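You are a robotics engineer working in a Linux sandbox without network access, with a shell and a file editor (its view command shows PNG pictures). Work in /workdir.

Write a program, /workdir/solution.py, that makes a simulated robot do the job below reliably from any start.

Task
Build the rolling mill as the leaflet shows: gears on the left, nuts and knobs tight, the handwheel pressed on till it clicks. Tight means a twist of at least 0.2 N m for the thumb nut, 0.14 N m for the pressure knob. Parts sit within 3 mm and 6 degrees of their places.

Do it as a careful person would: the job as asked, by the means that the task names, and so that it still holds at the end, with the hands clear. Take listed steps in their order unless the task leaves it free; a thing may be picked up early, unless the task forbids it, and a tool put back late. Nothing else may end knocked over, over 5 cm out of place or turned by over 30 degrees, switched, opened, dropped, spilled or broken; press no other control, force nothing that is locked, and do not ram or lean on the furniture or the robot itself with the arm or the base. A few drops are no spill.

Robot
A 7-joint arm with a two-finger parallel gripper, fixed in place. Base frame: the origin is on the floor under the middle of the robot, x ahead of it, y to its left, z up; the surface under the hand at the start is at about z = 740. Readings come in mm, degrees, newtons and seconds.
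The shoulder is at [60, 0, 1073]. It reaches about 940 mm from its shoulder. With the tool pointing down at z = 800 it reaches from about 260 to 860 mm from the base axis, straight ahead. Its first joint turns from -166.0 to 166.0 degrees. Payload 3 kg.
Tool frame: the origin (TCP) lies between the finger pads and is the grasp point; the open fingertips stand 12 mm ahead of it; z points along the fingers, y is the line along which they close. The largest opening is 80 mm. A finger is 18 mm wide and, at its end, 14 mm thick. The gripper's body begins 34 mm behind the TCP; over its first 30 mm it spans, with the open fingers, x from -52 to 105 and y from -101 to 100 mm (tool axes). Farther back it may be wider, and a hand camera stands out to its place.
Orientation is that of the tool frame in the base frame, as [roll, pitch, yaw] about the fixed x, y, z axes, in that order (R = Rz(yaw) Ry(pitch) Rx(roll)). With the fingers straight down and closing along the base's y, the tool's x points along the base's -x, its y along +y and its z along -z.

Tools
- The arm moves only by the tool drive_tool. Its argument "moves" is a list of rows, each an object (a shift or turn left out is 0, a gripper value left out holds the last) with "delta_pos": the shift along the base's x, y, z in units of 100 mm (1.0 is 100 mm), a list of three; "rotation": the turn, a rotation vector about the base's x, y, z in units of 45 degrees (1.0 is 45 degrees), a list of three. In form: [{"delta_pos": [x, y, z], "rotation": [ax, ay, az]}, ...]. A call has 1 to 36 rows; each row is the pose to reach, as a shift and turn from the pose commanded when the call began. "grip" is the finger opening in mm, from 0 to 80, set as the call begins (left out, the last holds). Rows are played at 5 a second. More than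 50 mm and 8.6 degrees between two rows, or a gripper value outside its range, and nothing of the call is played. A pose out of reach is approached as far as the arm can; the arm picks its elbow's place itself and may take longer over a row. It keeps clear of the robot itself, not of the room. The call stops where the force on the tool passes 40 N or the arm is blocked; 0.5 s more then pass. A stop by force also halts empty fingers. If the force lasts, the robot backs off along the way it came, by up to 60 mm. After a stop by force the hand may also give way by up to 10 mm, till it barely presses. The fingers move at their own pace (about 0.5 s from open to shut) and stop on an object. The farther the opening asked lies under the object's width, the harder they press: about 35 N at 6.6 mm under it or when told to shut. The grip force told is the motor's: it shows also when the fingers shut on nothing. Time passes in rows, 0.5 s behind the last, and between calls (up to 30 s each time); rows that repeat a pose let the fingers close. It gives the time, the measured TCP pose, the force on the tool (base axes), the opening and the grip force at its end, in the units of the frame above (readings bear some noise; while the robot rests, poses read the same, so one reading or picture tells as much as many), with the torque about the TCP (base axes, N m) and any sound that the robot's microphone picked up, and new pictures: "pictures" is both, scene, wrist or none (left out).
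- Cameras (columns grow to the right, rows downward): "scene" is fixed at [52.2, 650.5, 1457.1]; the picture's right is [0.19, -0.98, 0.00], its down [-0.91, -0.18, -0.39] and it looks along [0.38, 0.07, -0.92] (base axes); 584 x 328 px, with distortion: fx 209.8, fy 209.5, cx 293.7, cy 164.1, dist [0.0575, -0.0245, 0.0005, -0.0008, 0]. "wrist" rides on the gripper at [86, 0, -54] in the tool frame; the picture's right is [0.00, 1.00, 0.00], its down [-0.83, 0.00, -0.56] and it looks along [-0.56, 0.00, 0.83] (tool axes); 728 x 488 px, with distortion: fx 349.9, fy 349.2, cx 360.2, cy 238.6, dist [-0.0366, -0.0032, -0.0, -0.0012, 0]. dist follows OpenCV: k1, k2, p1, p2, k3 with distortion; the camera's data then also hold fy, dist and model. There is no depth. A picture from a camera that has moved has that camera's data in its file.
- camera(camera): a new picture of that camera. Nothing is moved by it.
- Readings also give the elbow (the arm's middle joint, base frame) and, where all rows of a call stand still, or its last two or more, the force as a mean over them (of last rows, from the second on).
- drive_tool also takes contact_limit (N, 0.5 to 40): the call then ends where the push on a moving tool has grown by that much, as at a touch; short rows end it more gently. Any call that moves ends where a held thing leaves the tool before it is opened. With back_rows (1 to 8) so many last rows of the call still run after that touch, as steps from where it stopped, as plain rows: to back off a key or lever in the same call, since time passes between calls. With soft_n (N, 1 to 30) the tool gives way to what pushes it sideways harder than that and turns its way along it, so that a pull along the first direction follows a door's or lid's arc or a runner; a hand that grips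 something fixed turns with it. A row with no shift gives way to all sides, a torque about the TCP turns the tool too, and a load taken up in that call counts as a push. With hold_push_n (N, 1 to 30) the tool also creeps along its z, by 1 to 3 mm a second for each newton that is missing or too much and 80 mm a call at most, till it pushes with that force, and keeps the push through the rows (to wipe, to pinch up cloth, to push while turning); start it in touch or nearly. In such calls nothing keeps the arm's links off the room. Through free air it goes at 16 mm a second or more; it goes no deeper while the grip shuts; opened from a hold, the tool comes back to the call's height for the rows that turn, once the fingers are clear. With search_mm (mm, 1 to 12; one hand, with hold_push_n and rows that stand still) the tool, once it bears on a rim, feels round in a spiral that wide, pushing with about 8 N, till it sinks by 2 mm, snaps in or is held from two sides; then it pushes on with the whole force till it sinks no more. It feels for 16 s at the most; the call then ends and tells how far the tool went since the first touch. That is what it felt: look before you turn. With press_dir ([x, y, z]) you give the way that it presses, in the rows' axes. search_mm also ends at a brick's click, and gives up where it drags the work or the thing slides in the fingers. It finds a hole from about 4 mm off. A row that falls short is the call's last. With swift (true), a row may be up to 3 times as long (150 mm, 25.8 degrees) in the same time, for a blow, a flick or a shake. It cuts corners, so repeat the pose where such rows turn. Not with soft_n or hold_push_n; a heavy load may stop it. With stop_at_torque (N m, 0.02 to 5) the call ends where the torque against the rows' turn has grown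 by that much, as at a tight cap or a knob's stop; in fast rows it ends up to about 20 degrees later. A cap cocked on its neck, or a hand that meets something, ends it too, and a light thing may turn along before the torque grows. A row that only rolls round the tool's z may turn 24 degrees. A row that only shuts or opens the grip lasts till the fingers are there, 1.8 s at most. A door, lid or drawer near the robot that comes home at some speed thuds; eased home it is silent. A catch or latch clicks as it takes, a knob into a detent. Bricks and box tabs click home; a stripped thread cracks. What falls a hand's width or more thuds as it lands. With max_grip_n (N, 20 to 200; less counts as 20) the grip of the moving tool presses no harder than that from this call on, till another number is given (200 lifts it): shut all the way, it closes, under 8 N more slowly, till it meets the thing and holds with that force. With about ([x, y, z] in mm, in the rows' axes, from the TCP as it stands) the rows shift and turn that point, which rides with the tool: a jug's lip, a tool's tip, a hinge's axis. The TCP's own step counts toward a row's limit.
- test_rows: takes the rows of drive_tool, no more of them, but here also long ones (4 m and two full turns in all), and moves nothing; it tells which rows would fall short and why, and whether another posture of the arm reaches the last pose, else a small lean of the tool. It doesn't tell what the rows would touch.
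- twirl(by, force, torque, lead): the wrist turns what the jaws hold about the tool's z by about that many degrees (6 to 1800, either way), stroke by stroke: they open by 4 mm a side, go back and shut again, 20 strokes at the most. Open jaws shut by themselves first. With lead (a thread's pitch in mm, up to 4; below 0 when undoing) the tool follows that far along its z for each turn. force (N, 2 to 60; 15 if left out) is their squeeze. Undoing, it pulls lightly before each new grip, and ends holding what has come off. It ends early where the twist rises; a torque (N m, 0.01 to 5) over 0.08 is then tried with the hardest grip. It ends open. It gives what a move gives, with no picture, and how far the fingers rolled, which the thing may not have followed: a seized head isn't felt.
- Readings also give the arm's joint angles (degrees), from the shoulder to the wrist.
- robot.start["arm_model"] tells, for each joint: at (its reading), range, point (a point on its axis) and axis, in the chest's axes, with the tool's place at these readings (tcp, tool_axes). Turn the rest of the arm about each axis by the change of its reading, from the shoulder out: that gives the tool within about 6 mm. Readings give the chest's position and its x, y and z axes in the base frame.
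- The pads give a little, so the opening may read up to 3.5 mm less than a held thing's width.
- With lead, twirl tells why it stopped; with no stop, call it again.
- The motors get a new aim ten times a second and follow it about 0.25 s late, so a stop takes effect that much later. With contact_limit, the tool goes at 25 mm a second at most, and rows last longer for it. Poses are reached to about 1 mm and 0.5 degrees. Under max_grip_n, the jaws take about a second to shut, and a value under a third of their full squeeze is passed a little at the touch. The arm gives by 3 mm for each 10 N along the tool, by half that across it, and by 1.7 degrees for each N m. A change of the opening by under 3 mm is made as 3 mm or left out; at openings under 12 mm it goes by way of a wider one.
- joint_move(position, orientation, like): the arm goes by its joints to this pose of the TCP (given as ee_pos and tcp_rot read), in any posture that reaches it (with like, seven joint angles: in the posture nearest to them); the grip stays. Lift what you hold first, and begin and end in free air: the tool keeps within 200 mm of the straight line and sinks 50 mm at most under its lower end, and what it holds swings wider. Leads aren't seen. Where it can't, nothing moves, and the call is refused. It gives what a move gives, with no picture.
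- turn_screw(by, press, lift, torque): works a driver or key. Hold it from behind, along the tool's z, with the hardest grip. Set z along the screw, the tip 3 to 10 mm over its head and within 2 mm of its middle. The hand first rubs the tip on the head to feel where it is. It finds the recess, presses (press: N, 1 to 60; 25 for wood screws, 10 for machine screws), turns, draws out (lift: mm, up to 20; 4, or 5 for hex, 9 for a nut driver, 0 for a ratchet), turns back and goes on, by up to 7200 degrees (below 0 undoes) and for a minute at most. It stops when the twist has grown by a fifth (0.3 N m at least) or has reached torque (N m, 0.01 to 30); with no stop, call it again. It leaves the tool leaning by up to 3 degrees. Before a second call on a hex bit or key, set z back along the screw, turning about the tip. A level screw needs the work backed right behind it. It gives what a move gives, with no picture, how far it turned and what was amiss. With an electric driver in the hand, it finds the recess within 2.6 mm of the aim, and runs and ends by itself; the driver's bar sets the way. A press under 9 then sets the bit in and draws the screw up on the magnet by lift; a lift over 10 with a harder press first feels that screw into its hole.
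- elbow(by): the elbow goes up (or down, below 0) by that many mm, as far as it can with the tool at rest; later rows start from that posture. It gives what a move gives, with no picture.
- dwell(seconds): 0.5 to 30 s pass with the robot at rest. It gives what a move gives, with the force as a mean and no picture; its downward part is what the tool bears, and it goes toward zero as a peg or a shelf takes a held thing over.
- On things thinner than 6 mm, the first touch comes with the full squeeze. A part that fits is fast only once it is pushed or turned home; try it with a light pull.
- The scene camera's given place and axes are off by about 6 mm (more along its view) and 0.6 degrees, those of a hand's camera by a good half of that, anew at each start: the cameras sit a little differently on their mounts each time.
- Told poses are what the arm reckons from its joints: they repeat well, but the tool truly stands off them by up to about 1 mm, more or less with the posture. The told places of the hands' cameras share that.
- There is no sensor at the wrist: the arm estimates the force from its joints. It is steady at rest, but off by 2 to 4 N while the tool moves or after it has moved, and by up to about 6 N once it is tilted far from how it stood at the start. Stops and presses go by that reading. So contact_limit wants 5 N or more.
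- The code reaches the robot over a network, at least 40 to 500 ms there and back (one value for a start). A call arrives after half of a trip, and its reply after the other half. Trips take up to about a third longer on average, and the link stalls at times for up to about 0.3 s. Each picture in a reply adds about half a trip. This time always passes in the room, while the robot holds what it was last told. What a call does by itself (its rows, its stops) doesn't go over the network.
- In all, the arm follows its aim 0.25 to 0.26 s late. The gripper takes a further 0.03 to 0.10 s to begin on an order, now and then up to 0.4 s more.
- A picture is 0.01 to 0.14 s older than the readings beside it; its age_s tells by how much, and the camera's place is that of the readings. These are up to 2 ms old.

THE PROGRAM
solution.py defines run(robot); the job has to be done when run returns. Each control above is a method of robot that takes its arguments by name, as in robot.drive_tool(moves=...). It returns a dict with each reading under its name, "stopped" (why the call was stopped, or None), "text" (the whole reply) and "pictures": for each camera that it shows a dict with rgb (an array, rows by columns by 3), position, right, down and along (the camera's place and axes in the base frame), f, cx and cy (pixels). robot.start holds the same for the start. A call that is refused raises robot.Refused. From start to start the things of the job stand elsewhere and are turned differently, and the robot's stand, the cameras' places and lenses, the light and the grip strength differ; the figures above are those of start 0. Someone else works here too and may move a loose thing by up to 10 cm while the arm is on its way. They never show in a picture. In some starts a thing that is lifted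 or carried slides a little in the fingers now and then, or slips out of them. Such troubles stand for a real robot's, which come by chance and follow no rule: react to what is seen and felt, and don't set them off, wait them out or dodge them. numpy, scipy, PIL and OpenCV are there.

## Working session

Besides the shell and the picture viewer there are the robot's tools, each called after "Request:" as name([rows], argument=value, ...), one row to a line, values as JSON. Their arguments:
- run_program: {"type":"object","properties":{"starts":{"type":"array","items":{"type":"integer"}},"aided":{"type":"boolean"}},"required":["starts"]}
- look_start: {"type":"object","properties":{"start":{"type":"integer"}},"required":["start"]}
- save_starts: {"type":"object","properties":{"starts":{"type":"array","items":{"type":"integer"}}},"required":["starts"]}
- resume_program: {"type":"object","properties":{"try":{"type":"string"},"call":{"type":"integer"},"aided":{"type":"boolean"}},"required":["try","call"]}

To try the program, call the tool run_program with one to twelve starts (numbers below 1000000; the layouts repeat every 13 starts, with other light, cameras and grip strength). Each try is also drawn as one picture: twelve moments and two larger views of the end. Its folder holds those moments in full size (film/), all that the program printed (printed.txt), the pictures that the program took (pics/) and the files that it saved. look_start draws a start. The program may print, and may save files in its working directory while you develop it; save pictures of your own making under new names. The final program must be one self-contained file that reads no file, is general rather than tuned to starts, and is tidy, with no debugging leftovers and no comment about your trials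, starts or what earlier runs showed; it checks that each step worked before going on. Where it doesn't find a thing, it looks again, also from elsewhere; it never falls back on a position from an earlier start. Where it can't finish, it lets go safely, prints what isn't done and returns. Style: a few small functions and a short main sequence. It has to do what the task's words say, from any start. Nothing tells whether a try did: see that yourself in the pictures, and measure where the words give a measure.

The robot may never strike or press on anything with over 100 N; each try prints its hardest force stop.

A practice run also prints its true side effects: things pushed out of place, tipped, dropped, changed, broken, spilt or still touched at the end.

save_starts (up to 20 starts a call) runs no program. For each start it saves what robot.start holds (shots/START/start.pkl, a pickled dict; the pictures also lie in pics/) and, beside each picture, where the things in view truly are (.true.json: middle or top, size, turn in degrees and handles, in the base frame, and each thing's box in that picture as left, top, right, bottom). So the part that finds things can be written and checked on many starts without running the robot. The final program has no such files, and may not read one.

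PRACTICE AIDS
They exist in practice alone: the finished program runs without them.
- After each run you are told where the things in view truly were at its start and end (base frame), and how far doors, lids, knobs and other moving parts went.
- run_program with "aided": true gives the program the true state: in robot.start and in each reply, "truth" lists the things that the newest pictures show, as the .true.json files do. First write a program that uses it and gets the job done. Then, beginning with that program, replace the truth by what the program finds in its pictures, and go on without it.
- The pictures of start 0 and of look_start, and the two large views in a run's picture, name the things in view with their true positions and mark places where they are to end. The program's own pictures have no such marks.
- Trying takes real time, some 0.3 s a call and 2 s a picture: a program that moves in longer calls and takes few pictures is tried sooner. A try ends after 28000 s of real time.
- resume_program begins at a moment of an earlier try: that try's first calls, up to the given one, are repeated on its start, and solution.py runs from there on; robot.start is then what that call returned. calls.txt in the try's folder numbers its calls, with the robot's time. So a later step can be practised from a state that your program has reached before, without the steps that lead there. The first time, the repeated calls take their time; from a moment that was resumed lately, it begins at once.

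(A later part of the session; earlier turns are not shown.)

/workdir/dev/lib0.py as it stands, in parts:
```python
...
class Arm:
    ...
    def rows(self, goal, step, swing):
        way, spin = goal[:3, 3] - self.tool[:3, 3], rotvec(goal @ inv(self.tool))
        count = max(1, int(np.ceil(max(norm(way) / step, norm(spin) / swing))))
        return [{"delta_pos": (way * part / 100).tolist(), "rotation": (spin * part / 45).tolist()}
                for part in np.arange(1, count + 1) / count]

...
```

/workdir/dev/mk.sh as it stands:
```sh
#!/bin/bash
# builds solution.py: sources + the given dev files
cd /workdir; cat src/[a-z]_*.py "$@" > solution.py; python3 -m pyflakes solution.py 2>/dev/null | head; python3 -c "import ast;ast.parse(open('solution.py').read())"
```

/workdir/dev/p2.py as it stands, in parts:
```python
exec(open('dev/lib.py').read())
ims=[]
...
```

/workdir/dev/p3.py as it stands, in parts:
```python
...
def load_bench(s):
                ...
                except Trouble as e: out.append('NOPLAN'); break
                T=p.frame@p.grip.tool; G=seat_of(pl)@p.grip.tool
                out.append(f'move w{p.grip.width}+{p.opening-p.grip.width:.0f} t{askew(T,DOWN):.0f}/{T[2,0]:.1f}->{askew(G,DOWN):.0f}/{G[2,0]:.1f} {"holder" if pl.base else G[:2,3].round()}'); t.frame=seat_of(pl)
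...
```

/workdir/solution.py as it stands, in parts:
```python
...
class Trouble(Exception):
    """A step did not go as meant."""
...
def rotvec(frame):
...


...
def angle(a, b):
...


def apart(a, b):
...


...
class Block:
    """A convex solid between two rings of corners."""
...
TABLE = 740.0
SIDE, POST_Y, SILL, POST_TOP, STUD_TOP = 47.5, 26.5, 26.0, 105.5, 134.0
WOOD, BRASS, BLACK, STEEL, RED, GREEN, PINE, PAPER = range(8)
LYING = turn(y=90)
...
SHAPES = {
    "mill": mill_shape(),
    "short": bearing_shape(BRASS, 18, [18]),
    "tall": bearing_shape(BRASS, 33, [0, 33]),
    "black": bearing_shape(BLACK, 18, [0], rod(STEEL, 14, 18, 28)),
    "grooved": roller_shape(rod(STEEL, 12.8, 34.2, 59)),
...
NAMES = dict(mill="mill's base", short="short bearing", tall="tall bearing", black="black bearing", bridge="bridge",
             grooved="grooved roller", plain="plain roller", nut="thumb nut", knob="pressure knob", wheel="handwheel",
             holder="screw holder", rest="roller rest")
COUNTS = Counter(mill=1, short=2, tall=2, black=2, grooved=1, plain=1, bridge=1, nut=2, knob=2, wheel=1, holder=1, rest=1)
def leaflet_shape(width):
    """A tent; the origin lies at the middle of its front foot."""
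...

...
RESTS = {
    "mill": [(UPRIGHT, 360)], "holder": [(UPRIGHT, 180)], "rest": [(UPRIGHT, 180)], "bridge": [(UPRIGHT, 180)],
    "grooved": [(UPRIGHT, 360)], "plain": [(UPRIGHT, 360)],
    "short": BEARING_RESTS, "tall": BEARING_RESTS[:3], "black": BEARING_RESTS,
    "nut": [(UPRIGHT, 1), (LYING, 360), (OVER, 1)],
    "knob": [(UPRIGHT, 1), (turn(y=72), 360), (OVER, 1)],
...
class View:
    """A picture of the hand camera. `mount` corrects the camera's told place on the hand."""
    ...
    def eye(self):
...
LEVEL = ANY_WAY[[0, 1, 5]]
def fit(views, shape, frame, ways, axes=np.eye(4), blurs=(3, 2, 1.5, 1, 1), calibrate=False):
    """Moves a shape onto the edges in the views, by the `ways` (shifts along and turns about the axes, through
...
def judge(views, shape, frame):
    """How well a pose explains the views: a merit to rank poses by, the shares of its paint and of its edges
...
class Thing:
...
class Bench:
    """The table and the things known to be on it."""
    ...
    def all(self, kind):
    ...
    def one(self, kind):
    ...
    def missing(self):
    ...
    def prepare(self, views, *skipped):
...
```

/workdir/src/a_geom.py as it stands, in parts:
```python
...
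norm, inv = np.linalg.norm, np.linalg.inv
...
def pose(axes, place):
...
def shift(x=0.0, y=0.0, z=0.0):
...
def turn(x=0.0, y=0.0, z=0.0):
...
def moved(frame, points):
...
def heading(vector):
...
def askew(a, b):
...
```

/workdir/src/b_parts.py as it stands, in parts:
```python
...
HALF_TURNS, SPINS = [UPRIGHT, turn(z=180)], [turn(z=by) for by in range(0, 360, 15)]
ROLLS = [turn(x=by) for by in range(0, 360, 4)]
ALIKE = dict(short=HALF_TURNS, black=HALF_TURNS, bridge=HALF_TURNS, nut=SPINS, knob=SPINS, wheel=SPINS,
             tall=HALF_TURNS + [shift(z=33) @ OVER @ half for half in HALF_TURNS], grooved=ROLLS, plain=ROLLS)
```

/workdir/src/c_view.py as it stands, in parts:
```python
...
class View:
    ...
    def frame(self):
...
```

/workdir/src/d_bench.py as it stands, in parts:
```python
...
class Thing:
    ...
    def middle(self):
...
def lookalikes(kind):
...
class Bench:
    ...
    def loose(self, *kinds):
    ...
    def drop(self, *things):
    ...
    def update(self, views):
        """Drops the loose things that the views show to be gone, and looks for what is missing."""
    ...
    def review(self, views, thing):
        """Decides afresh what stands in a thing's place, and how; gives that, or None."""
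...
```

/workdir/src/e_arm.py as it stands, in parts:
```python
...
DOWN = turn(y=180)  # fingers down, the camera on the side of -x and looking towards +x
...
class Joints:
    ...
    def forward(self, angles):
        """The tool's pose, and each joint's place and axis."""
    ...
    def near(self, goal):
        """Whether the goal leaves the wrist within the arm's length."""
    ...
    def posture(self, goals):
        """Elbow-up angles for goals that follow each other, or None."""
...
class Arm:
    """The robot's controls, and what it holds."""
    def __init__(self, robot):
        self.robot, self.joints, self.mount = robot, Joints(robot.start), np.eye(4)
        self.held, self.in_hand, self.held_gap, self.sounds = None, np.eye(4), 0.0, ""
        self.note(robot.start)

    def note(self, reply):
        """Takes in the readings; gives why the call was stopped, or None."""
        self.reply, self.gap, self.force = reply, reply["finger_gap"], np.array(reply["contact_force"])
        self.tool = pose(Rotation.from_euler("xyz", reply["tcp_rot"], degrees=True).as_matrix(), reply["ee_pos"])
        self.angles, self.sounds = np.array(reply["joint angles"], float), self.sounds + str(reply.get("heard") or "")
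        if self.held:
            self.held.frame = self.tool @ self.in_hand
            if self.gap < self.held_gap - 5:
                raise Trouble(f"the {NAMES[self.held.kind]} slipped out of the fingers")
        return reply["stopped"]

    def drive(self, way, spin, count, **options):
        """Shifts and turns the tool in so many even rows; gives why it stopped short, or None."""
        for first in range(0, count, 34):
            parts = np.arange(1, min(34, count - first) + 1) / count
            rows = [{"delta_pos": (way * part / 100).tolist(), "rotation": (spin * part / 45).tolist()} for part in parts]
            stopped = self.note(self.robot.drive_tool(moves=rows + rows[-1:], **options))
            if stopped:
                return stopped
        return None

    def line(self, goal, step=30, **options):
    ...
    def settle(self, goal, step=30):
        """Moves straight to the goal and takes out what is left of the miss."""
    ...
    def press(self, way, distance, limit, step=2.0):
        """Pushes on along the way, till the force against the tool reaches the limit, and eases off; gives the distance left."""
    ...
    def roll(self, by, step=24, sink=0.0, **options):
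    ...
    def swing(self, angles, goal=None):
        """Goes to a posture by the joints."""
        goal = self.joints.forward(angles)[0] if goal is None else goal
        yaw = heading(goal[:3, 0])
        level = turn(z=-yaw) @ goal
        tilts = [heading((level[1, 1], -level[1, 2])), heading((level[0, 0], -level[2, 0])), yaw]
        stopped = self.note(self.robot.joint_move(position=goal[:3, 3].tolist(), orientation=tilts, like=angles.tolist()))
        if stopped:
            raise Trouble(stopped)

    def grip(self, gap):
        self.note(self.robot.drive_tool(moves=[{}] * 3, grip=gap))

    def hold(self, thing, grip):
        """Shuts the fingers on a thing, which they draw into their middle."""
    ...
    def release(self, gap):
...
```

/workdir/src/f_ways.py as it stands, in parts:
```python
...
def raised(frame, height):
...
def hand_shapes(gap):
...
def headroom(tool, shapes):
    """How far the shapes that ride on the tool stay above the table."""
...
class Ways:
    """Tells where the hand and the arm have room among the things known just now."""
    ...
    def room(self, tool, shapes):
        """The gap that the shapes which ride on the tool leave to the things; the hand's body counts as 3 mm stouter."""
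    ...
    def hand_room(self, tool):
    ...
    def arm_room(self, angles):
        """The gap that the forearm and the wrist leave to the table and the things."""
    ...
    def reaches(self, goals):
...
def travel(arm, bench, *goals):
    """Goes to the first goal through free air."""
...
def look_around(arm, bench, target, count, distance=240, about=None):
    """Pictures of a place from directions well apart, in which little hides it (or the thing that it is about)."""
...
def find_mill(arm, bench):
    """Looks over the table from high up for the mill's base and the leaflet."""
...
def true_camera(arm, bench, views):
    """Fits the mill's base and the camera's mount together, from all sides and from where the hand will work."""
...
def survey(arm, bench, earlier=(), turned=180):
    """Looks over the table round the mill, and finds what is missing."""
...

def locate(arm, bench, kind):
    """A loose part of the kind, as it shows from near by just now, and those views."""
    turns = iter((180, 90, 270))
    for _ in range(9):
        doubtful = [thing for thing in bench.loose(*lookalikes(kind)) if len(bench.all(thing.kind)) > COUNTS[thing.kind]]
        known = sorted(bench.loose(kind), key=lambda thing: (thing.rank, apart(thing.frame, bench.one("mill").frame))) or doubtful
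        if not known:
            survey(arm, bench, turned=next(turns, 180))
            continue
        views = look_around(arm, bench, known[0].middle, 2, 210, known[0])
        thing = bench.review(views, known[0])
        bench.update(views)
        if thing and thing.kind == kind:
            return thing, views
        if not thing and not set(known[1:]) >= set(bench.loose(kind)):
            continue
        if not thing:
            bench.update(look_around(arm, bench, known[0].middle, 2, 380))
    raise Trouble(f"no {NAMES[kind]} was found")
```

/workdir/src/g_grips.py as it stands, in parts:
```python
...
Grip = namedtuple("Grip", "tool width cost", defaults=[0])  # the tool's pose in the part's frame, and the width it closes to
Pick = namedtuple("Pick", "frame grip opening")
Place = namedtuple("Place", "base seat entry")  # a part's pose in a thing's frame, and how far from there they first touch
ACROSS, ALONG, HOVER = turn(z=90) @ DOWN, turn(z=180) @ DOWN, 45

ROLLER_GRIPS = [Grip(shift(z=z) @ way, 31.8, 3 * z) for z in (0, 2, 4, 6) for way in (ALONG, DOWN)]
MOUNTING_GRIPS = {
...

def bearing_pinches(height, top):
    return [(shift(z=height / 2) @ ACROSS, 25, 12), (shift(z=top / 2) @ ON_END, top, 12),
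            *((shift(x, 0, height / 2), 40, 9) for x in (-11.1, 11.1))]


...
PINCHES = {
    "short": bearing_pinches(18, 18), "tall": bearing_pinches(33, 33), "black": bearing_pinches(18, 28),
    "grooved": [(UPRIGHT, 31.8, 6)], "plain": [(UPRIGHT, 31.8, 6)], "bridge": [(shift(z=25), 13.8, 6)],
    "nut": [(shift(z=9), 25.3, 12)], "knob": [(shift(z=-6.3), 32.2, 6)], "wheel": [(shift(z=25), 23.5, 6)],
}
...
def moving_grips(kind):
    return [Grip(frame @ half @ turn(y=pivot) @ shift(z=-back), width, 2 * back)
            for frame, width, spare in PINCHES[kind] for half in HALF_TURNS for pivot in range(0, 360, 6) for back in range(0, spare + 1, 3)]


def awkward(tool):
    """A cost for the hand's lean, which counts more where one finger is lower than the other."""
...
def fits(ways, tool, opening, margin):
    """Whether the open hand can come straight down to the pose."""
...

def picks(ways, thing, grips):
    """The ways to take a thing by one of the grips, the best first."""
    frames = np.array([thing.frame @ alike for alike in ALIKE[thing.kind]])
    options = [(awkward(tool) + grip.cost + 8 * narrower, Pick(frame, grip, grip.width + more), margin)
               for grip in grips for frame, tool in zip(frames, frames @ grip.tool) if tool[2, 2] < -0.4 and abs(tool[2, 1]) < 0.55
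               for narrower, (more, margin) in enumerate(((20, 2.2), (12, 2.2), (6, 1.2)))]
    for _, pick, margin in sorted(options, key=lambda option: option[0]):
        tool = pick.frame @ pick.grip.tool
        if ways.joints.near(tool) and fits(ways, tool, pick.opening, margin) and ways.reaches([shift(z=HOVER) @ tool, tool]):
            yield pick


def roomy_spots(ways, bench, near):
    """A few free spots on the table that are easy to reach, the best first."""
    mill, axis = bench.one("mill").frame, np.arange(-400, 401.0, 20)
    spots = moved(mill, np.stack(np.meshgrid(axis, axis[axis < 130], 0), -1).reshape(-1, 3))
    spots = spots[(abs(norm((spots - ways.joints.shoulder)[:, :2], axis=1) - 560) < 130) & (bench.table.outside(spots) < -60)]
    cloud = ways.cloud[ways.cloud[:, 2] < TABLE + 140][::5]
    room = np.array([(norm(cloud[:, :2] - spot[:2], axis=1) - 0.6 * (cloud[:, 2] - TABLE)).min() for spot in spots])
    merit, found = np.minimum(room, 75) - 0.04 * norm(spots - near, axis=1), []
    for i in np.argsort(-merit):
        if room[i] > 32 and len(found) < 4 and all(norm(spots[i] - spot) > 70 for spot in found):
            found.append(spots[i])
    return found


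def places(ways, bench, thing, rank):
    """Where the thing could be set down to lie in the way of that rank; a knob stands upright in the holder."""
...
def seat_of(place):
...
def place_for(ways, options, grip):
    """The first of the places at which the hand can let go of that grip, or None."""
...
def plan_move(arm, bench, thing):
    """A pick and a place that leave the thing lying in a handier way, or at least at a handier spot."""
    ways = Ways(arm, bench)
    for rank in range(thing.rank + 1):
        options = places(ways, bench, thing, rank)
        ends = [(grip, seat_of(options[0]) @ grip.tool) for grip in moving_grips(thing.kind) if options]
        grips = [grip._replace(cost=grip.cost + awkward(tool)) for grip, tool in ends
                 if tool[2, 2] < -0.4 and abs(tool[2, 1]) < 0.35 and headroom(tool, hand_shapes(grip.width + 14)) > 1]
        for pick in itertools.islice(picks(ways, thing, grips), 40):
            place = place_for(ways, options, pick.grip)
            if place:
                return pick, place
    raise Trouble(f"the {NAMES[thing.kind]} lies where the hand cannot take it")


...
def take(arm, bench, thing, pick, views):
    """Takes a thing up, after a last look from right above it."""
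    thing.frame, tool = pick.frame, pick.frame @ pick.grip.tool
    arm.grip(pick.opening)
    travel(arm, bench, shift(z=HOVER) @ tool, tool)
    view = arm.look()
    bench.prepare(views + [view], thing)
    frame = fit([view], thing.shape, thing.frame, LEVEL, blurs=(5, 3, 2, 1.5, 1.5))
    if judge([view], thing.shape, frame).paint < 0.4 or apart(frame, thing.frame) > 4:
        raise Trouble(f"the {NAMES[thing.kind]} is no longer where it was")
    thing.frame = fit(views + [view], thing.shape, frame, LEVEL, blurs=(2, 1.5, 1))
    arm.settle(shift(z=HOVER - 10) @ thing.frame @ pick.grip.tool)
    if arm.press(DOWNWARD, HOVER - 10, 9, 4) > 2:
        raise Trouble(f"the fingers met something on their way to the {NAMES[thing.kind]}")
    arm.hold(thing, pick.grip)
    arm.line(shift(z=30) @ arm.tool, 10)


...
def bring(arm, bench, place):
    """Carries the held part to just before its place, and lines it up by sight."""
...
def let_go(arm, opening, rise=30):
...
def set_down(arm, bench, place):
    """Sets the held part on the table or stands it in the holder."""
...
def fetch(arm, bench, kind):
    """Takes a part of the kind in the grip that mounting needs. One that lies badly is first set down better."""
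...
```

```bash
cd /workdir; python3 - <<'E'
f='/workdir/src/g_grips.py'
s=open(f).read()
a=s.index('ROLLER_GRIPS ='); b=s.index('def bearing_pinches')
s=s[:a]+'''
def top_grips(height, width, *ways):
    return [Grip(shift(z=height + back) @ way, width, 3 * back) for back in (0, 2, 4, 6) for way in ways]


MOUNTING_GRIPS = {
    "short": top_grips(14, 25, ACROSS), "tall": top_grips(26, 25, ACROSS), "black": top_grips(14, 25, ACROSS),
    "grooved": top_grips(0, 31.8, ALONG, DOWN), "plain": top_grips(0, 31.8, ALONG, DOWN), "bridge": top_grips(26.5, 13.8, ALONG),
    "nut": top_grips(14, 25.3, ALONG), "knob": top_grips(-5, 32.2, ALONG), "wheel": top_grips(27, 23.5, ALONG),
}


'''+s[b:]
open(f,'w').write(s)
E
export OMP_NUM_THREADS=1; (python3 dev/p2.py 15 17 18 19 > dev/o1.txt 2>&1 &  python3 dev/p2.py 20 21 22 > dev/o2.txt 2>&1; wait); cat dev/o1.txt dev/o2.txt; time python3 dev/p3.py 15 17 18 19 20 21 22
```

```text
15 13.2s leaf (array([ 34., 213.]), 423, -5) [] []
17 17.2s leaf (array([104., 184.]), 418, 3) [] []
18 25.4s leaf (array([ -1., 208.]), 422, 0) ['tall', 'plain'] ['MISSING tall[289. 330. 756.]', 'MISSING plain[176. 802. 764.]', 'EXTRA grooved[167. 809. 764.]', 'EXTRA short[290. 330. 749.]']
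19 27.2s leaf (array([ -9., 211.]), 425, -1) ['plain'] ['MISSING plain[111. 807. 764.]', 'EXTRA grooved[104. 818. 764.]']
20 14.7s leaf (array([-25., 217.]), 433, -3) [] ['BAD black d6.7 t6/0', 'BAD nut d6.1 t0/0']
21 13.8s leaf (array([-92., 224.]), 426, 0) [] []
22 17.0s leaf (array([-53., 217.]), 427, -2) [] []
== 15 [259. 562.] -45
   knob 535 ['move w32.2+20 t36/0.6->36/-0.6 holder', 'direct+20 t0 c0'] 0.0s
== 17 [363. 597.] -45
   plain 819 ['direct+12 t12 c18'] 0.4s
   black 777 ['NOPLAN'] 2.1s
   nut 611 ['direct+20 t3 c12'] 0.0s
   knob 723 ['move w32.2+20 t36/0.6->36/-0.6 holder', 'direct+20 t0 c0'] 0.0s
== 18 [259. 562.] -45
   short 730 ['move w40+20 t0/-0.0->0/-0.0 [576. 415.]', 'direct+20 t0 c0'] 0.2s
   grooved 816 ['direct+20 t8 c12'] 0.1s
   tall 488 ['move w40+20 t0/-0.0->0/-0.0 [ 53. 655.]', 'direct+20 t0 c0'] 0.2s
   black 706 ['move w40+20 t0/-0.0->0/-0.0 [ 53. 655.]', 'direct+20 t0 c0'] 0.2s
   knob 422 ['NOPLAN'] 0.9s
== 19 [223. 597.] -45
   short 716 ['move w40+20 t0/-0.0->0/-0.0 [102. 464.]', 'direct+20 t0 c0'] 0.2s
   grooved 819 ['direct+20 t12 c18'] 0.3s
   tall 789 ['direct+6 t0 c18'] 0.1s
   black 808 ['move w25+20 t6/0.1->6/0.1 [-32. 683.]', 'direct+20 t0 c0'] 0.1s
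   knob 762 ['move w32.2+20 t36/0.6->36/-0.6 holder', 'direct+20 t0 c0'] 0.0s
   knob 531 ['move w32.2+20 t36/0.6->36/-0.6 holder', 'direct+20 t0 c0'] 0.0s
== 20 [259. 561.] -45
   tall 500 ['move w40+20 t1/-0.0->0/-0.0 [ 39. 612.]', 'direct+20 t0 c0'] 0.2s
   black 696 ['move w25+20 t5/-0.1->6/-0.1 [ 60. 646.]', 'direct+20 t0 c0'] 0.3s
   black 339 ['direct+20 t6 c0'] 0.0s
   bridge 651 ['move w13.8+20 t6/-0.1->6/-0.1 [372. 307.]', 'direct+20 t0 c0'] 0.2s
   knob 566 ['move w32.2+20 t16/-0.1->6/-0.1 [512. 478.]', 'move w32.2+20 t36/0.6->36/-0.6 holder', 'direct+20 t0 c0'] 0.8s
   knob 350 ['move w32.2+20 t36/0.6->36/-0.6 holder', 'direct+20 t0 c0'] 0.0s
   wheel 502 ['direct+20 t1 c0'] 0.0s
== 21 [580. 165.] -90
   knob 701 ['move w32.2+20 t36/0.6->36/-0.6 holder', 'direct+20 t0 c0'] 0.0s
   knob 502 ['move w32.2+12 t30/-0.5->42/0.7 holder', 'direct+20 t0 c0'] 0.2s
== 22 [580. 314.] -90
   tall 540 ['move w40+20 t0/-0.0->0/-0.0 [400. 586.]', 'direct+20 t0 c0'] 0.2s
   plain 813 ['direct+12 t12 c18'] 0.4s
   knob 500 ['move w32.2+20 t29/-0.5->66/0.9 holder', 'direct+20 t0 c0'] 0.1s
real	0m8.757s
user	0m8.682s
sys	0m0.046s
```

```bash
cd /workdir; cat > dev/t1.py <<'E'
__name__='x'
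exec(open('dev/p3.py').read())
for s,kind,r0 in ((18,'knob',422),(17,'black',777)):
    a,b=load_bench(s); t=min(b.loose(kind),key=lambda t:abs(norm(t.middle[:2]-(60,0))-r0)); M=b.one('mill').frame
    for x in b.things:
        if norm(x.middle-t.middle)<200 or x.kind=='leaflet': print(x.kind,(inv(M)@x.frame)[:3,3].round(),(inv(M)@x.frame)[:3,2].round(2),round(heading((inv(M)@x.frame)[:,0])))
    w=Ways(a,b); c=Counter()
    for g in moving_grips(kind):
        for al in ALIKE[kind]:
            T=t.frame@al@g.tool
            if T[2,2]<-.4 and abs(T[2,1])<.55:
                sh=hand_shapes(g.width+6)
                k=(w.joints.near(T),headroom(T,sh)>1,w.room(T,sh[:1])>1.2,w.room(T,sh[1:])>1.2)
                if all(k): k=k+(fits(w,T,g.width+6,1.2),w.reaches([shift(z=45)@T,T]))
                c[tuple(map(int,k))]+=1
    print(c)
E
export OMP_NUM_THREADS=1; python3 dev/t1.py
```

```text
leaflet [ -1. 208.   0.] [0. 0. 1.] 0
holder [327. -84.   0.] [0. 0. 1.] -170
short [ 186. -142.    0.] [0. 0. 1.] 110
knob [321. -49.  56.] [0. 0. 1.] 46
knob [ 369. -157.   20.] [-0.34 -0.89  0.31] -111
Counter({(1, 0, 0, 1): 682, (1, 0, 0, 0): 282, (1, 1, 0, 1): 198, (1, 0, 1, 1): 108, (1, 1, 0, 0): 34, (1, 0, 1, 0): 4})
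mill [0. 0. 0.] [0. 0. 1.] 0
leaflet [104. 184.   0.] [0. 0. 1.] 3
bridge [153.  98.   0.] [0. 0. 1.] -177
black [ 29. 119.   0.] [0. 0. 1.] -171
Counter({(1, 0, 1, 0): 474, (0, 0, 1, 0): 454, (1, 1, 1, 0): 178, (0, 1, 1, 0): 54, (1, 1, 1, 1, 1, 0): 12, (1, 0, 1, 1): 8, (0, 0, 1, 1): 8, (0, 1, 1, 1): 8})
```

```bash
cd /workdir; python3 - <<'E'
f='/workdir/src/g_grips.py'
s=open(f).read()
def sub(a,b):
    global s
    assert a in s,a; s=s.replace(a,b)
sub('''Pick = namedtuple("Pick", "frame grip opening")''','''Pick = namedtuple("Pick", "frame grip skew opening")  # the skew turns the hand off the grip; the part turns to suit it''')
sub('''"knob": [(shift(z=-6.3), 32.2, 6)],''','''"knob": [(shift(z=-6.3), 32.2, 6), (shift(z=-24.3), 10, 6)],''')
sub('''    return [Grip(frame @ half @ turn(y=pivot) @ shift(z=-back), width, 2 * back)
            for frame, width, spare in PINCHES[kind] for half in HALF_TURNS for pivot in range(0, 360, 6) for back in range(0, spare + 1, 3)]
''','''    return [Grip(frame @ half @ turn(y=pivot) @ shift(aside, 0, -back), width, 2 * back + 5 * abs(aside) + 8 * number)
            for number, (frame, width, spare) in enumerate(PINCHES[kind]) for half in HALF_TURNS for pivot in range(0, 360, 6)
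            for back in range(0, spare + 1, 3) for aside in (0, -6, 6)]
''')
a=s.index('def picks('); b=s.index('def roomy_spots')
s=s[:a]+'''def picks(ways, thing, grips, skews=(0,)):
    """The ways to take a thing by one of the grips, the best first."""
    frames = np.array([thing.frame @ alike for alike in ALIKE[thing.kind]])
    options = [(awkward(tool) + grip.cost + 2 * abs(skew) + 8 * narrower, frame, grip, skew, more, margin)
               for grip in grips for frame, tool in zip(frames, frames @ grip.tool)
               if tool[2, 2] < -0.4 and abs(tool[2, 1]) < 0.55 and headroom(tool, hand_shapes(grip.width + 6)) > 1
               for skew in skews for narrower, (more, margin) in enumerate(((20, 2.2), (12, 2.2), (6, 1.2)))]
    for _, frame, grip, skew, more, margin in sorted(options, key=lambda option: option[0]):
        pick = Pick(frame, grip, skew, grip.width + more)
        tool = approach(frame, pick)
        if ways.joints.near(tool) and fits(ways, tool, pick.opening, margin) and ways.reaches([shift(z=HOVER) @ tool, tool]):
            yield pick


def approach(frame, pick):
    """The tool's pose for a pick of a part that lies at the frame."""
    tool = frame @ pick.grip.tool
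    return pose((turn(z=pick.skew) @ tool)[:3, :3], tool[:3, 3])


'''+s[b:]
sub('''picks(ways, thing, grips), 40)''','''picks(ways, thing, grips, (0, -12, 12, -24, 24)), 40)''')
sub('''    thing.frame, tool = pick.frame, pick.frame @ pick.grip.tool
''','''    thing.frame, tool = pick.frame, approach(pick.frame, pick)
''')
sub('''shift(z=HOVER - 10) @ thing.frame @ pick.grip.tool)''','''shift(z=HOVER - 10) @ approach(thing.frame, pick))''')
sub('''    arm.hold(thing, pick.grip)
''','''    thing.frame = approach(thing.frame, pick) @ inv(pick.grip.tool)
    arm.hold(thing, pick.grip)
''')
open(f,'w').write(s)
E
sed -i 's/T=p.frame@p.grip.tool; G=/T=approach(p.frame,p); G=/; s/out.append(f.move w/out.append(f\x27move s{p.skew} c{p.grip.cost:.0f} w/' dev/p3.py
cat >> dev/t1.py <<'E'
    if kind=='black':
      for g in moving_grips(kind):
        for al in ALIKE[kind]:
            T=t.frame@al@g.tool; sh=hand_shapes(g.width+6)
            if T[2,2]<-.4 and abs(T[2,1])<.55 and w.joints.near(T) and fits(w,T,g.width+6,1.2) and g.cost<20:
                ch=w.joints.posture([shift(z=45)@T,T]); print((inv(M)@T)[:3,[0,2]].T.round(2).tolist(),None if ch is None else (ch[-1].round(),w.arm_room(ch[-1])))
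E
export OMP_NUM_THREADS=1; python3 dev/t1.py | tail -12; time python3 dev/p3.py 17 18 22
```

```text
leaflet [104. 184.   0.] [0. 0. 1.] 3
bridge [153.  98.   0.] [0. 0. 1.] -177
black [ 29. 119.   0.] [0. 0. 1.] -171
Counter({(1, 0, 1, 0): 1412, (0, 0, 1, 0): 1268, (1, 1, 1, 0): 576, (0, 1, 1, 0): 192, (1, 1, 1, 1, 1, 0): 40, (0, 0, 1, 1): 32, (1, 0, 1, 1): 24, (0, 1, 1, 1): 24, (0, 0, 0, 0): 20})
[[-0.15, 0.98, 0.1], [-0.02, 0.1, -0.99]] (array([  58.,   64.,    0.,   66.,   -1.,   44., -175.]), np.float64(-15.743333855917754))
[[-0.15, 0.98, 0.1], [-0.02, 0.1, -0.99]] (array([  58.,   64.,    0.,   66.,   -1.,   44., -175.]), np.float64(-13.854398506026541))
[[-0.15, 0.97, 0.21], [-0.03, 0.21, -0.98]] (array([  58.,   61.,    0.,   74.,   -2.,   33., -174.]), np.float64(-31.420678762999337))
[[-0.15, 0.97, 0.21], [-0.03, 0.21, -0.98]] (array([  58.,   61.,    0.,   74.,   -2.,   33., -174.]), np.float64(-29.26788720578344))
[[-0.15, 0.98, 0.1], [-0.02, 0.1, -0.99]] (array([  58.,   64.,    0.,   66.,   -1.,   44., -175.]), np.float64(-15.743333855002795))
[[-0.15, 0.98, 0.1], [-0.02, 0.1, -0.99]] (array([  58.,   64.,    0.,   66.,   -1.,   44., -175.]), np.float64(-13.854398505629824))
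[[-0.15, 0.97, 0.21], [-0.03, 0.21, -0.98]] (array([  58.,   61.,    0.,   74.,   -2.,   33., -174.]), np.float64(-31.420678763023986))
[[-0.15, 0.97, 0.21], [-0.03, 0.21, -0.98]] (array([  58.,   61.,    0.,   74.,   -2.,   33., -174.]), np.float64(-29.267887205812638))
== 17 [363. 597.] -45
   plain 819 ['direct+12 t12 c18'] 0.4s
   black 777 ['move s-24 c12 w25+20 t0/-0.0->0/-0.0 [250. 456.]', 'direct+20 t0 c0'] 3.8s
   nut 611 ['direct+20 t3 c12'] 0.0s
   knob 723 ['move s0 c32 w32.2+20 t36/0.6->36/-0.6 holder', 'direct+20 t0 c0'] 0.2s
== 18 [259. 562.] -45
   short 730 ['move s0 c28 w40+20 t0/-0.0->0/-0.0 [576. 415.]', 'direct+20 t0 c0'] 0.7s
   grooved 816 ['direct+20 t8 c12'] 0.1s
   tall 488 ['move s0 c16 w40+20 t0/-0.0->0/-0.0 [ 53. 655.]', 'direct+20 t0 c0'] 0.9s
   black 706 ['move s0 c28 w40+20 t0/-0.0->0/-0.0 [ 53. 655.]', 'direct+20 t0 c0'] 0.6s
   knob 422 ['move s12 c74 w32.2+20 t38/0.6->36/-0.6 holder', 'direct+20 t0 c0'] 3.3s
== 22 [580. 314.] -90
   tall 540 ['move s0 c16 w40+20 t0/-0.0->0/-0.0 [400. 586.]', 'direct+20 t0 c0'] 0.8s
   plain 813 ['direct+12 t12 c18'] 0.4s
   knob 500 ['move s0 c121 w32.2+20 t29/-0.5->66/0.9 holder', 'direct+20 t0 c0'] 0.2s
real	0m12.533s
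user	0m11.987s
sys	0m0.067s
```

```bash
cd /workdir; cat > dev/t2.py <<'E'
__name__='x'
exec(open('dev/p3.py').read())
a,b=load_bench(17); q=np.array([58.,64,0,66,-1,44,-175]); T,P,A=a.joints.forward(q); M=b.one('mill').frame
print(moved(inv(T),P).round()); print(moved(inv(M),P).round()); print(a.joints.limits.T)
w=Ways(a,b); balls = np.vstack([np.linspace(P[3], P[4], 8), (P[4] + P[6]) / 2])
for x in balls: d=norm(w.cloud-x,axis=1); print(moved(inv(M),x).round(),d.min().round(),moved(inv(M),w.cloud[d.argmin()]).round())
E
export OMP_NUM_THREADS=1; python3 dev/t2.py
```

```text
[[-737.   59. -395.]
 [-737.   59. -395.]
 [-441.   38. -503.]
 [-413.   35. -426.]
 [ -88.    8. -207.]
 [ -88.    8. -207.]
 [   0.   -0. -100.]]
[[ 208. -637.  333.]
 [ 208. -637.  333.]
 [ 144. -360.  472.]
 [ 136. -325.  397.]
 [  58.   13.  214.]
 [  58.   13.  214.]
 [  36.  110.  116.]]
[[-164.  -99. -164.    6. -164.  -33. -209.]
 [ 164.   99.  164.  174.  164.  179.  119.]]
[ 136. -325.  397.] 401.0 [ 244. -212.   28.]
[ 125. -276.  371.] 367.0 [ 57. -36. 102.]
[ 114. -228.  345.] 314.0 [ 54. -34. 106.]
[ 103. -180.  319.] 263.0 [ 54. -34. 106.]
[  91. -131.  292.] 214.0 [ 54. -34. 106.]
[ 80. -83. 266.] 170.0 [ 54. -34. 106.]
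[ 69. -35. 240.] 122.0 [ 48.  23. 134.]
[ 58.  13. 214.] 81.0 [ 50.  24. 134.]
[ 47.  62. 165.] 44.0 [ 48.  30. 134.]
```

```bash
cd /workdir; python3 - <<'E'
f='/workdir/src/f_ways.py'
s=open(f).read()
a=s.index('def locate(')
s=s[:a]+'''def locate(arm, bench, kind):
    """A loose part of the kind, as it shows from near by just now, and those views."""
    turns, mill = itertools.cycle((180, 90, 270)), bench.one("mill")
    arm.grip(80)
    for _ in range(9):
        doubtful = [thing for thing in bench.loose(*lookalikes(kind)) if len(bench.all(thing.kind)) > COUNTS[thing.kind]]
        known = sorted(bench.loose(kind), key=lambda thing: (thing.rank, -apart(thing.frame, mill.frame) % 1e3)) or doubtful
        if not known:
            survey(arm, bench, turned=next(turns))
            continue
        spot = known[0].middle
        views = look_around(arm, bench, spot, 2, 210, known[0])
        thing = bench.review(views, known[0])
        bench.update(views)
        if thing and thing.kind == kind:
            return thing, views
        if not thing and kind in bench.missing():
            bench.update(look_around(arm, bench, spot, 2, 380))
    raise Trouble(f"no {NAMES[kind]} was found")
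'''
s=s.replace("-apart(thing.frame, mill.frame) % 1e3","apart(thing.frame, mill.frame)")
open(f,'w').write(s)
f='/workdir/src/e_arm.py'
s=open(f).read()
def sub(a,b):
    global s
    assert a in s,a; s=s.replace(a,b)
sub('''        if self.held:
            self.held.frame = self.tool @ self.in_hand
            if self.gap < self.held_gap - 5:
                raise Trouble(f"the {NAMES[self.held.kind]} slipped out of the fingers")
        return reply["stopped"]
''','''        if self.held:
            self.held.frame = self.tool @ self.in_hand
            if self.gap < self.held_gap - 5:
                self.lost, self.held = self.held, None
                raise Trouble(f"the {NAMES[self.lost.kind]} slipped out of the fingers")
        return reply["stopped"]

    def call(self, control, **arguments):
        try:
            return self.note(getattr(self.robot, control)(**arguments))
        except self.robot.Refused as refusal:
            raise Trouble(refusal) from None
''')
sub('''        self.held, self.in_hand, self.held_gap, self.sounds = None, np.eye(4), 0.0, ""''','''        self.held, self.lost, self.in_hand, self.held_gap, self.sounds = None, None, np.eye(4), 0.0, ""''')
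sub('''self.note(self.robot.drive_tool(moves=rows + rows[-1:], **options))''','''self.call("drive_tool", moves=rows + rows[-1:], **options)''')
sub('''self.note(self.robot.joint_move(position=goal[:3, 3].tolist(), orientation=tilts, like=angles.tolist()))''','''self.call("joint_move", position=goal[:3, 3].tolist(), orientation=tilts, like=angles.tolist())''')
sub('''        self.note(self.robot.drive_tool(moves=[{}] * 3, grip=gap))''','''        self.call("drive_tool", moves=[{}] * 3, grip=float(min(gap, 80)))''')
open(f,'w').write(s)
E
cat > src/h_job.py <<'E'


# ---------------------------------------------------------------- the leaflet's steps

def pair(kind, z, y=0.0):
    return [(kind, shift(side * SIDE, side * y, z)) for side in (1, -1)]


STEPS = [*pair("short", SILL), ("grooved", shift(z=44)), *pair("tall", 44), ("plain", shift(z=77)), *pair("black", 77.5),
         ("bridge", shift(z=106)), *pair("nut", 117.5, POST_Y), *pair("knob", 156.5), ("wheel", shift(65, 0, 77) @ LYING @ turn(z=180))]

# From how far before its seat a part is pushed, how near it must get while held, with what force,
# and how low the hand may go for that (in the mill's frame).
Fitting = namedtuple("Fitting", "entry near force lowest", defaults=[0])
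FITTINGS = dict(short=Fitting(79.5, 60, 33, 76), tall=Fitting(61.5, 40, 33, 75), black=Fitting(28, 20, 33, 107),
                grooved=Fitting(88, 2.8, 18), plain=Fitting(55, 2.8, 18), bridge=Fitting(28, 2.8, 35),
                nut=Fitting(16.5, 11.5, 7), knob=Fitting(12.7, 12, 7), wheel=Fitting(18.5, 2.8, 33))
Thread = namedtuple("Thread", "hand top opening torque")  # the heights of the hand and of the top when tight
THREADS = dict(nut=Thread(16, 15, 34, 0.3), knob=Thread(-2, 0, 42, 0.25))
WOUND_BACK, WOUND_UP = -175, 95  # the last joint's angles between which a stroke goes


def mill_place(arm, bench, seat):
    """The held part's place on the mill, turned as suits the arm; one that gets screwed leaves room for a whole stroke."""
    kind, ways = arm.held.kind, Ways(arm, bench)
    options = []
    for number, alike in enumerate(ALIKE[kind] if ALIKE[kind] is SPINS else ALIKE[kind][:1 + (ALIKE[kind] is not ROLLS)]):
        place = Place(bench.one("mill"), seat @ alike, FITTINGS[kind].entry)
        goals = [seat_of(place) @ shift(z=lead) @ inv(arm.in_hand) for lead in (place.entry + 16, 0)]
        chain = ways.joints.posture(goals)
        if chain is not None and ways.hand_room(goals[0]) > 5:
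            options.append((abs(chain[0, 6] - WOUND_BACK) if kind in THREADS else number, number, place))
            if kind not in THREADS:
                break
    if not options:
        raise Trouble(f"the arm cannot bring the {NAMES[kind]} to its place")
    return min(options)[2]


def insert(arm, bench, place):
    """Pushes the held part towards its seat; gives whether it went in, and else draws it back."""
    thing, fitting, seat = arm.held, FITTINGS[arm.held.kind], seat_of(place)
    bring(arm, bench, place)
    start, way, arm.sounds = arm.tool, -seat[:3, 2], ""
    arm.press(way, min((inv(seat) @ thing.frame)[2, 3] + 3, arm.tool[2, 3] - TABLE - fitting.lowest), fitting.force)
    went_in = (inv(seat) @ thing.frame)[2, 3] < fitting.near
    if went_in and thing.kind in THREADS:
        stroke(arm, thing, THREADS[thing.kind].torque)
    if went_in and (thing.kind in THREADS or thing.kind == "wheel"):
        went_in = arm.press(-way, 4, 7, 1) > 1.5
    if not went_in:
        arm.line(pose(arm.tool[:3, :3], start[:3, 3] - 10 * way), 10)
    return went_in


def put_in(arm, bench, kind, seat):
    """Fetches a part and leaves it in its place, though perhaps not yet home."""
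    thing = fetch(arm, bench, kind)
    if not any(insert(arm, bench, mill_place(arm, bench, seat)) for _ in range(3)):
        raise Trouble(f"the {NAMES[kind]} did not go into its place")
    thing.loose = False
    arm.release(arm.gap + 9)
    if kind not in THREADS:
        arm.line(arm.tool @ shift(z=-30), 15)
    return thing


def feel_top(arm, bench, tool, above, gap, force):
    """Comes down with the fingertips towards a pose; gives how much higher than that they are stopped."""
    arm.grip(gap)
    travel(arm, bench, shift(z=above) @ tool, tool)
    return arm.press(DOWNWARD, above + 4, force) - 4


def push_home(arm, bench, thing, seat):
    """Pushes a bearing down. A short one lies too deep for the hand, so one finger reaches in from the side."""
    mill, side, top = bench.one("mill").frame, np.sign(seat[0, 3]), seat[2, 3] + 2 * thing.shape.half[2]
    above = thing.frame[2, 3] - TABLE - seat[2, 3] + 8
    if thing.kind == "short":
        tools = [mill @ shift(side * out, -27, top - 3.5) @ turn(z=90 - 90 * side) @ turn(y=lean) @ DOWN @ shift(9, 0, -12)
                 for lean, out in ((45, 47.5), (40, 50.4), (35, 55), (30, 59.7))]
        tool = next((tool for tool in tools if Ways(arm, bench).reaches([shift(z=110) @ tool, tool])), tools[-1])
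        high = feel_top(arm, bench, tool, above + 4, 40, 32)
    else:
        high = feel_top(arm, bench, mill @ shift(seat[0, 3], 0, top + 12) @ ACROSS, above, 0, 33)
    thing.frame = mill @ shift(z=max(high, 0)) @ seat
    if high > 2.5:
        raise Trouble(f"the {NAMES[thing.kind]} stays {high:.0f} mm above its seat")


def stroke(arm, thing, torque, slowly=False):
    """Turns a nut or knob on about its own axis; gives whether it held against the torque."""
    about = (thing.frame - arm.tool)[:3, 3] * (1, 1, 0)
    by, step = (24, 3) if slowly else (WOUND_UP - arm.angles[6], 18)
    return "torque" in (arm.roll(by, step, by / 290, stop_at_torque=torque, about=about.tolist()) or "")


def regrip(arm, thing, thread, axis):
    """Opens, winds the wrist back and takes hold again."""
    arm.release(thread.opening)
    arm.roll(WOUND_BACK - arm.angles[6])
    arm.settle(shift(*axis[:3, 3]) @ shift(z=thread.hand) @ turn(z=heading(-arm.tool[:3, 0])) @ DOWN, 5)
    arm.grip(0)
    if abs(arm.gap - MOUNTING_GRIPS[thing.kind][0].width) > 3:
        arm.lost = thing
        raise Trouble(f"the {NAMES[thing.kind]} is not on its thread")


def tighten(arm, bench, thing, seat):
    """Screws a nut or knob down till it holds against the torque twice running, and feels that it is down."""
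    thread, axis, holds = THREADS[thing.kind], bench.one("mill").frame @ seat, 0
    thing.frame = axis
    if norm((arm.tool - axis)[:2, 3]) > 4 or arm.tool[2, 3] > axis[2, 3] + thread.hand + 22:
        arm.grip(thread.opening)
        travel(arm, bench, axis @ shift(z=thread.hand) @ ALONG)
    for _ in range(16):
        regrip(arm, thing, thread, axis)
        holds = holds + 1 if stroke(arm, thing, thread.torque, slowly=holds > 0) else 0
        if holds == 3:
            break
    let_go(arm, thread.opening, 28)
    top = shift(*axis[:3, 3]) @ shift(z=thread.top + 12) @ turn(z=heading(-arm.tool[:3, 0])) @ DOWN
    high = feel_top(arm, bench, top, 13, 13, 7)
    if high > 2.5:
        raise Trouble(f"the {NAMES[thing.kind]} stays {high:.0f} mm above its seat")


def recover(arm, bench):
    """Gets the hand free and empty after a trouble, and looks for a part that was lost."""
    arm.line(shift(z=40) @ arm.tool, 15)
    if arm.held:
        ways, grip = Ways(arm, bench), Grip(inv(arm.in_hand), arm.gap)
        options = (place_for(ways, places(ways, bench, arm.held, rank), grip) for rank in range(len(RESTS[arm.held.kind])))
        place = next(filter(None, options), None)
        if not place:
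            raise Trouble(f"there is no place to set the {NAMES[arm.held.kind]} down")
        set_down(arm, bench, place)
    if arm.lost:
        spot, arm.lost = bench.drop(arm.lost) or np.r_[arm.lost.middle[:2], TABLE], None
        arm.line(raised(arm.tool, TABLE + 190))
        arm.grip(80)
        bench.update(look_around(arm, bench, spot, 3, 330))


def mount(arm, bench, kind, seat):
    """Does one step, and takes it up again after a trouble."""
    thing = None
    for attempt in range(8):
        try:
            if attempt:
                recover(arm, bench)
            if thing not in bench.things:
                thing = put_in(arm, bench, kind, seat)
            if kind in THREADS:
                tighten(arm, bench, thing, seat)
            elif kind in ("short", "tall", "black"):
                push_home(arm, bench, thing, seat)
            return
        except Trouble as trouble:
            print(f"Trying again: {trouble}.")
    raise Trouble(f"the {NAMES[kind]} could not be mounted")


def withdraw(arm, bench):
    """Leaves the hand empty and well above the work."""
    for _ in range(3):
        try:
            arm.lost = None
            recover(arm, bench)
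            arm.line(raised(arm.tool, TABLE + 260))
            return
        except Trouble as trouble:
            print(f"Trying again: {trouble}.")


def run(robot):
    arm, bench, steps = Arm(robot), Bench(), list(STEPS)
    try:
        views = find_mill(arm, bench)
        views += true_camera(arm, bench, views)
        survey(arm, bench, views)
        del views
        while steps:
            mount(arm, bench, *steps[0])
            del steps[0]
        print("The rolling mill is built.")
    except Trouble as trouble:
        print(f"Stopped: {trouble}. Not mounted: {', '.join(NAMES[kind] for kind, _ in steps)}.")
    withdraw(arm, bench)
E
cat > dev/trace.py <<'E'


# ---- dev trace (not part of the final program)
import pickle, time, os, functools
np.set_printoptions(precision=1, suppress=True, linewidth=200)
_KINDS={'short bearing':'short','tall bearing':'tall','black bearing':'black','grooved roller':'grooved','plain roller':'plain','mill bridge':'bridge','thumb nut':'nut','pressure knob':'knob','red handwheel':'wheel','screw holder':'holder','roller rest':'rest','leaflet':'leaflet'}
class _T: arm=None; bench=None; calls=0; pics=0; truth=None; looks=[]; snaps=[]; f=None; depth=0; start=None
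def _log(*a):
    if _T.f is None: _T.f=open('log.txt','w')
    print(' '*_T.depth+' '.join(str(x) for x in a),file=_T.f,flush=True)
def _M():
    m=_T.bench and _T.bench.one('mill'); return m.frame if m else np.eye(4)
def _state(b): return [(t.kind,t.frame.copy(),t.loose,t.shape.half) for t in b.things]
def _cmp(t):
    ts=[x for x in (_T.truth or []) if _KINDS.get(x['name'])==t.kind]
    if not ts: return ''
    x=min(ts,key=lambda x:norm(x['centre']-t.middle)); return f"err{(t.middle-x['centre'])@_M()[:3,:3]} tilt {angle(t.frame[:3,2],(0,0,1)):.0f}/{x['tilt']}"
def _d(t): return 'None' if t is None else f"{t.kind}{moved(inv(_M()),t.middle)} r{t.rank} {_cmp(t)}"
_call=Arm.call
def _c(self,control,**k):
    _T.calls+=1
    try: return _call(self,control,**k)
    finally:
        r=self.reply; o={a:(round(b,2) if isinstance(b,float) else b) for a,b in k.items() if a in('grip','contact_limit','stop_at_torque','search_mm','hold_push_n')}
        _log(f". {_T.calls} {r['time_s']:.0f}s {control[0]}{len(k.get('moves',''))}",o or '',(inv(_M())@self.tool)[:3,3],f"t{askew(self.tool,DOWN):.0f} F",self.force,'g',self.gap,f"q7 {self.angles[6]:.0f}",r.get('heard') or '',(r['stopped'] or '')[:70])
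Arm.call=_c
def _look(self):
    _T.calls+=1; _T.pics+=1; r=self.robot.camera(camera='wrist'); _T.truth=r.get('truth'); p=r['pictures']['wrist']
    _T.looks.append(dict(n=_T.pics,call=_T.calls,cam={k:v for k,v in p.items() if k!='rgb'},mount=self.mount,tool=self.tool,gap=self.gap,truth=_T.truth,things=_state(_T.bench),table=_T.bench.table and _T.bench.table.low,held=self.held and (self.held.kind,self.in_hand)))
    _log(f". {_T.calls} pic {_T.pics}"); return View(p,self.mount,self.tool,self.gap)
Arm.look=_look
def _wrap(name,before=None,after=None,cls=None):
    f=getattr(cls,name) if cls else globals()[name]
    @functools.wraps(f)
    def g(*a,**k):
        _log('>',name,before(*a,**k) if before else ''); _T.depth+=1; t=time.process_time()
        try: r=f(*a,**k)
        except Trouble as e: _T.depth-=1; _log('!',name,e); raise
        _T.depth-=1; _log('<',name,after(r,*a,**k) if after else '',f'cpu{time.process_time()-t:.1f}'); return r
    setattr(cls,name,g) if cls else globals().__setitem__(name,g)
def _snap(arm,bench,kind,seat):
    _T.snaps.append(dict(call=_T.calls,kind=kind,seat=seat,things=_state(bench),table=bench.table.low,mount=arm.mount)); _dump(); return f'{kind} {seat[:3,3]} STEP {len(_T.snaps)-1} at call {_T.calls}'
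def _dump(): pickle.dump(dict(looks=_T.looks,snaps=_T.snaps,start=_T.start),open('trace.pkl','wb'))
def _inhand(arm,*a):
    h=inv(arm.in_hand); return f"tcp in part {h[:3,3]} pivot {askew(h,DOWN):.1f} {_cmp(arm.held)}"
def _checked(r,arm,bench,view):
    v=judge([view],arm.held.shape,arm.held.frame); m=bench.one('mill'); bench.prepare([view],m); f=inv(m.frame)@fit([view],m.shape,m.frame,LEVEL)
    return f"{_inhand(arm)} p{v.paint:.2f} e{v.edges:.2f} mill refit {f[:2,3]} {heading(f[:,0]):.1f}"
_wrap('find_mill',after=lambda r,a,b:f"{_M()[:3,3]}")
_wrap('true_camera',after=lambda r,a,b,v:f"{_M()[:3,3]} {heading(_M()[:,0]):.2f} mount {a.mount[:3,3]} {rotvec(a.mount).round(2).tolist()}")
_wrap('survey',after=lambda r,a,b,*x,**k:f"missing {b.missing()}")
_wrap('locate',lambda a,b,k:k,lambda r,*a:_d(r[0]))
_wrap('review',lambda s,v,t:_d(t),lambda r,*a:_d(r),Bench)
_wrap('update',None,lambda r,s,v:f"missing {s.missing()}",Bench)
_wrap('plan_move',after=lambda r,*a:f"to {(inv(_M())@seat_of(r[1]))[:3,3]} {'holder' if r[1].base else ''}")
_wrap('take',lambda a,b,t,p,v:f"w{p.grip.width} open {p.opening} skew {p.skew} cost {p.grip.cost:.0f}",lambda r,a,*x:_inhand(a))
_wrap('check_hold',None,_checked)
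_wrap('set_down'); _wrap('recover'); _wrap('tighten'); _wrap('push_home')
_wrap('insert',after=lambda r,a,b,p:f"{r} left {(inv(seat_of(p))@a.held.frame)[:3,3]}")
_wrap('feel_top',after=lambda r,*a:f"high {r:.1f}")
_wrap('mount',_snap)
_run=run
RESUME=globals().get('RESUME')
def run(robot):
    ia,ib=Arm.__init__,Bench.__init__
    if RESUME:
        D=pickle.load(open(RESUME[0],'rb')); S=D['snaps'][RESUME[1]]
        for k in ('arm_model','chest axes','chest position'): robot.start.setdefault(k,D['start'][k])
    _T.start={k:v for k,v in robot.start.items() if k!='pictures'}
    def a(s,*x): ia(s,*x); _T.arm=s
    def b(s): ib(s); _T.bench=s
    Arm.__init__,Bench.__init__=a,b
    try:
        if not RESUME: return _run(robot)
        arm,bench=Arm(robot),Bench(); arm.mount=S['mount']; bench.table=Block(S['table'],S['table']+(0,0,2000),WOOD); _T.calls=S['call']
        bench.things=[Thing(k,fr,SHAPES[k] if k!='leaflet' else leaflet_shape(2*h[0]),lo) for k,fr,lo,h in S['things']]
        _T.snaps=D['snaps'][:RESUME[1]]
        for step in STEPS[RESUME[1]:RESUME[2]]: mount(arm,bench,*step)
        withdraw(arm,bench)
    finally:
        _dump(); print(f"calls {_T.calls} pics {_T.pics} cpu {time.process_time():.0f} t {_T.arm.reply['time_s']:.0f}")
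E
dev/mk.sh dev/trace.py; python3 -m pyflakes solution.py; ls runs/025_start15/pics | head
```

```text
000_scene.json
000_scene.png
000_wrist.json
000_wrist.png
004_wrist.json
004_wrist.png
006_wrist.json
006_wrist.png
008_wrist.json
008_wrist.png
python3.13: No module named pyflakes
```

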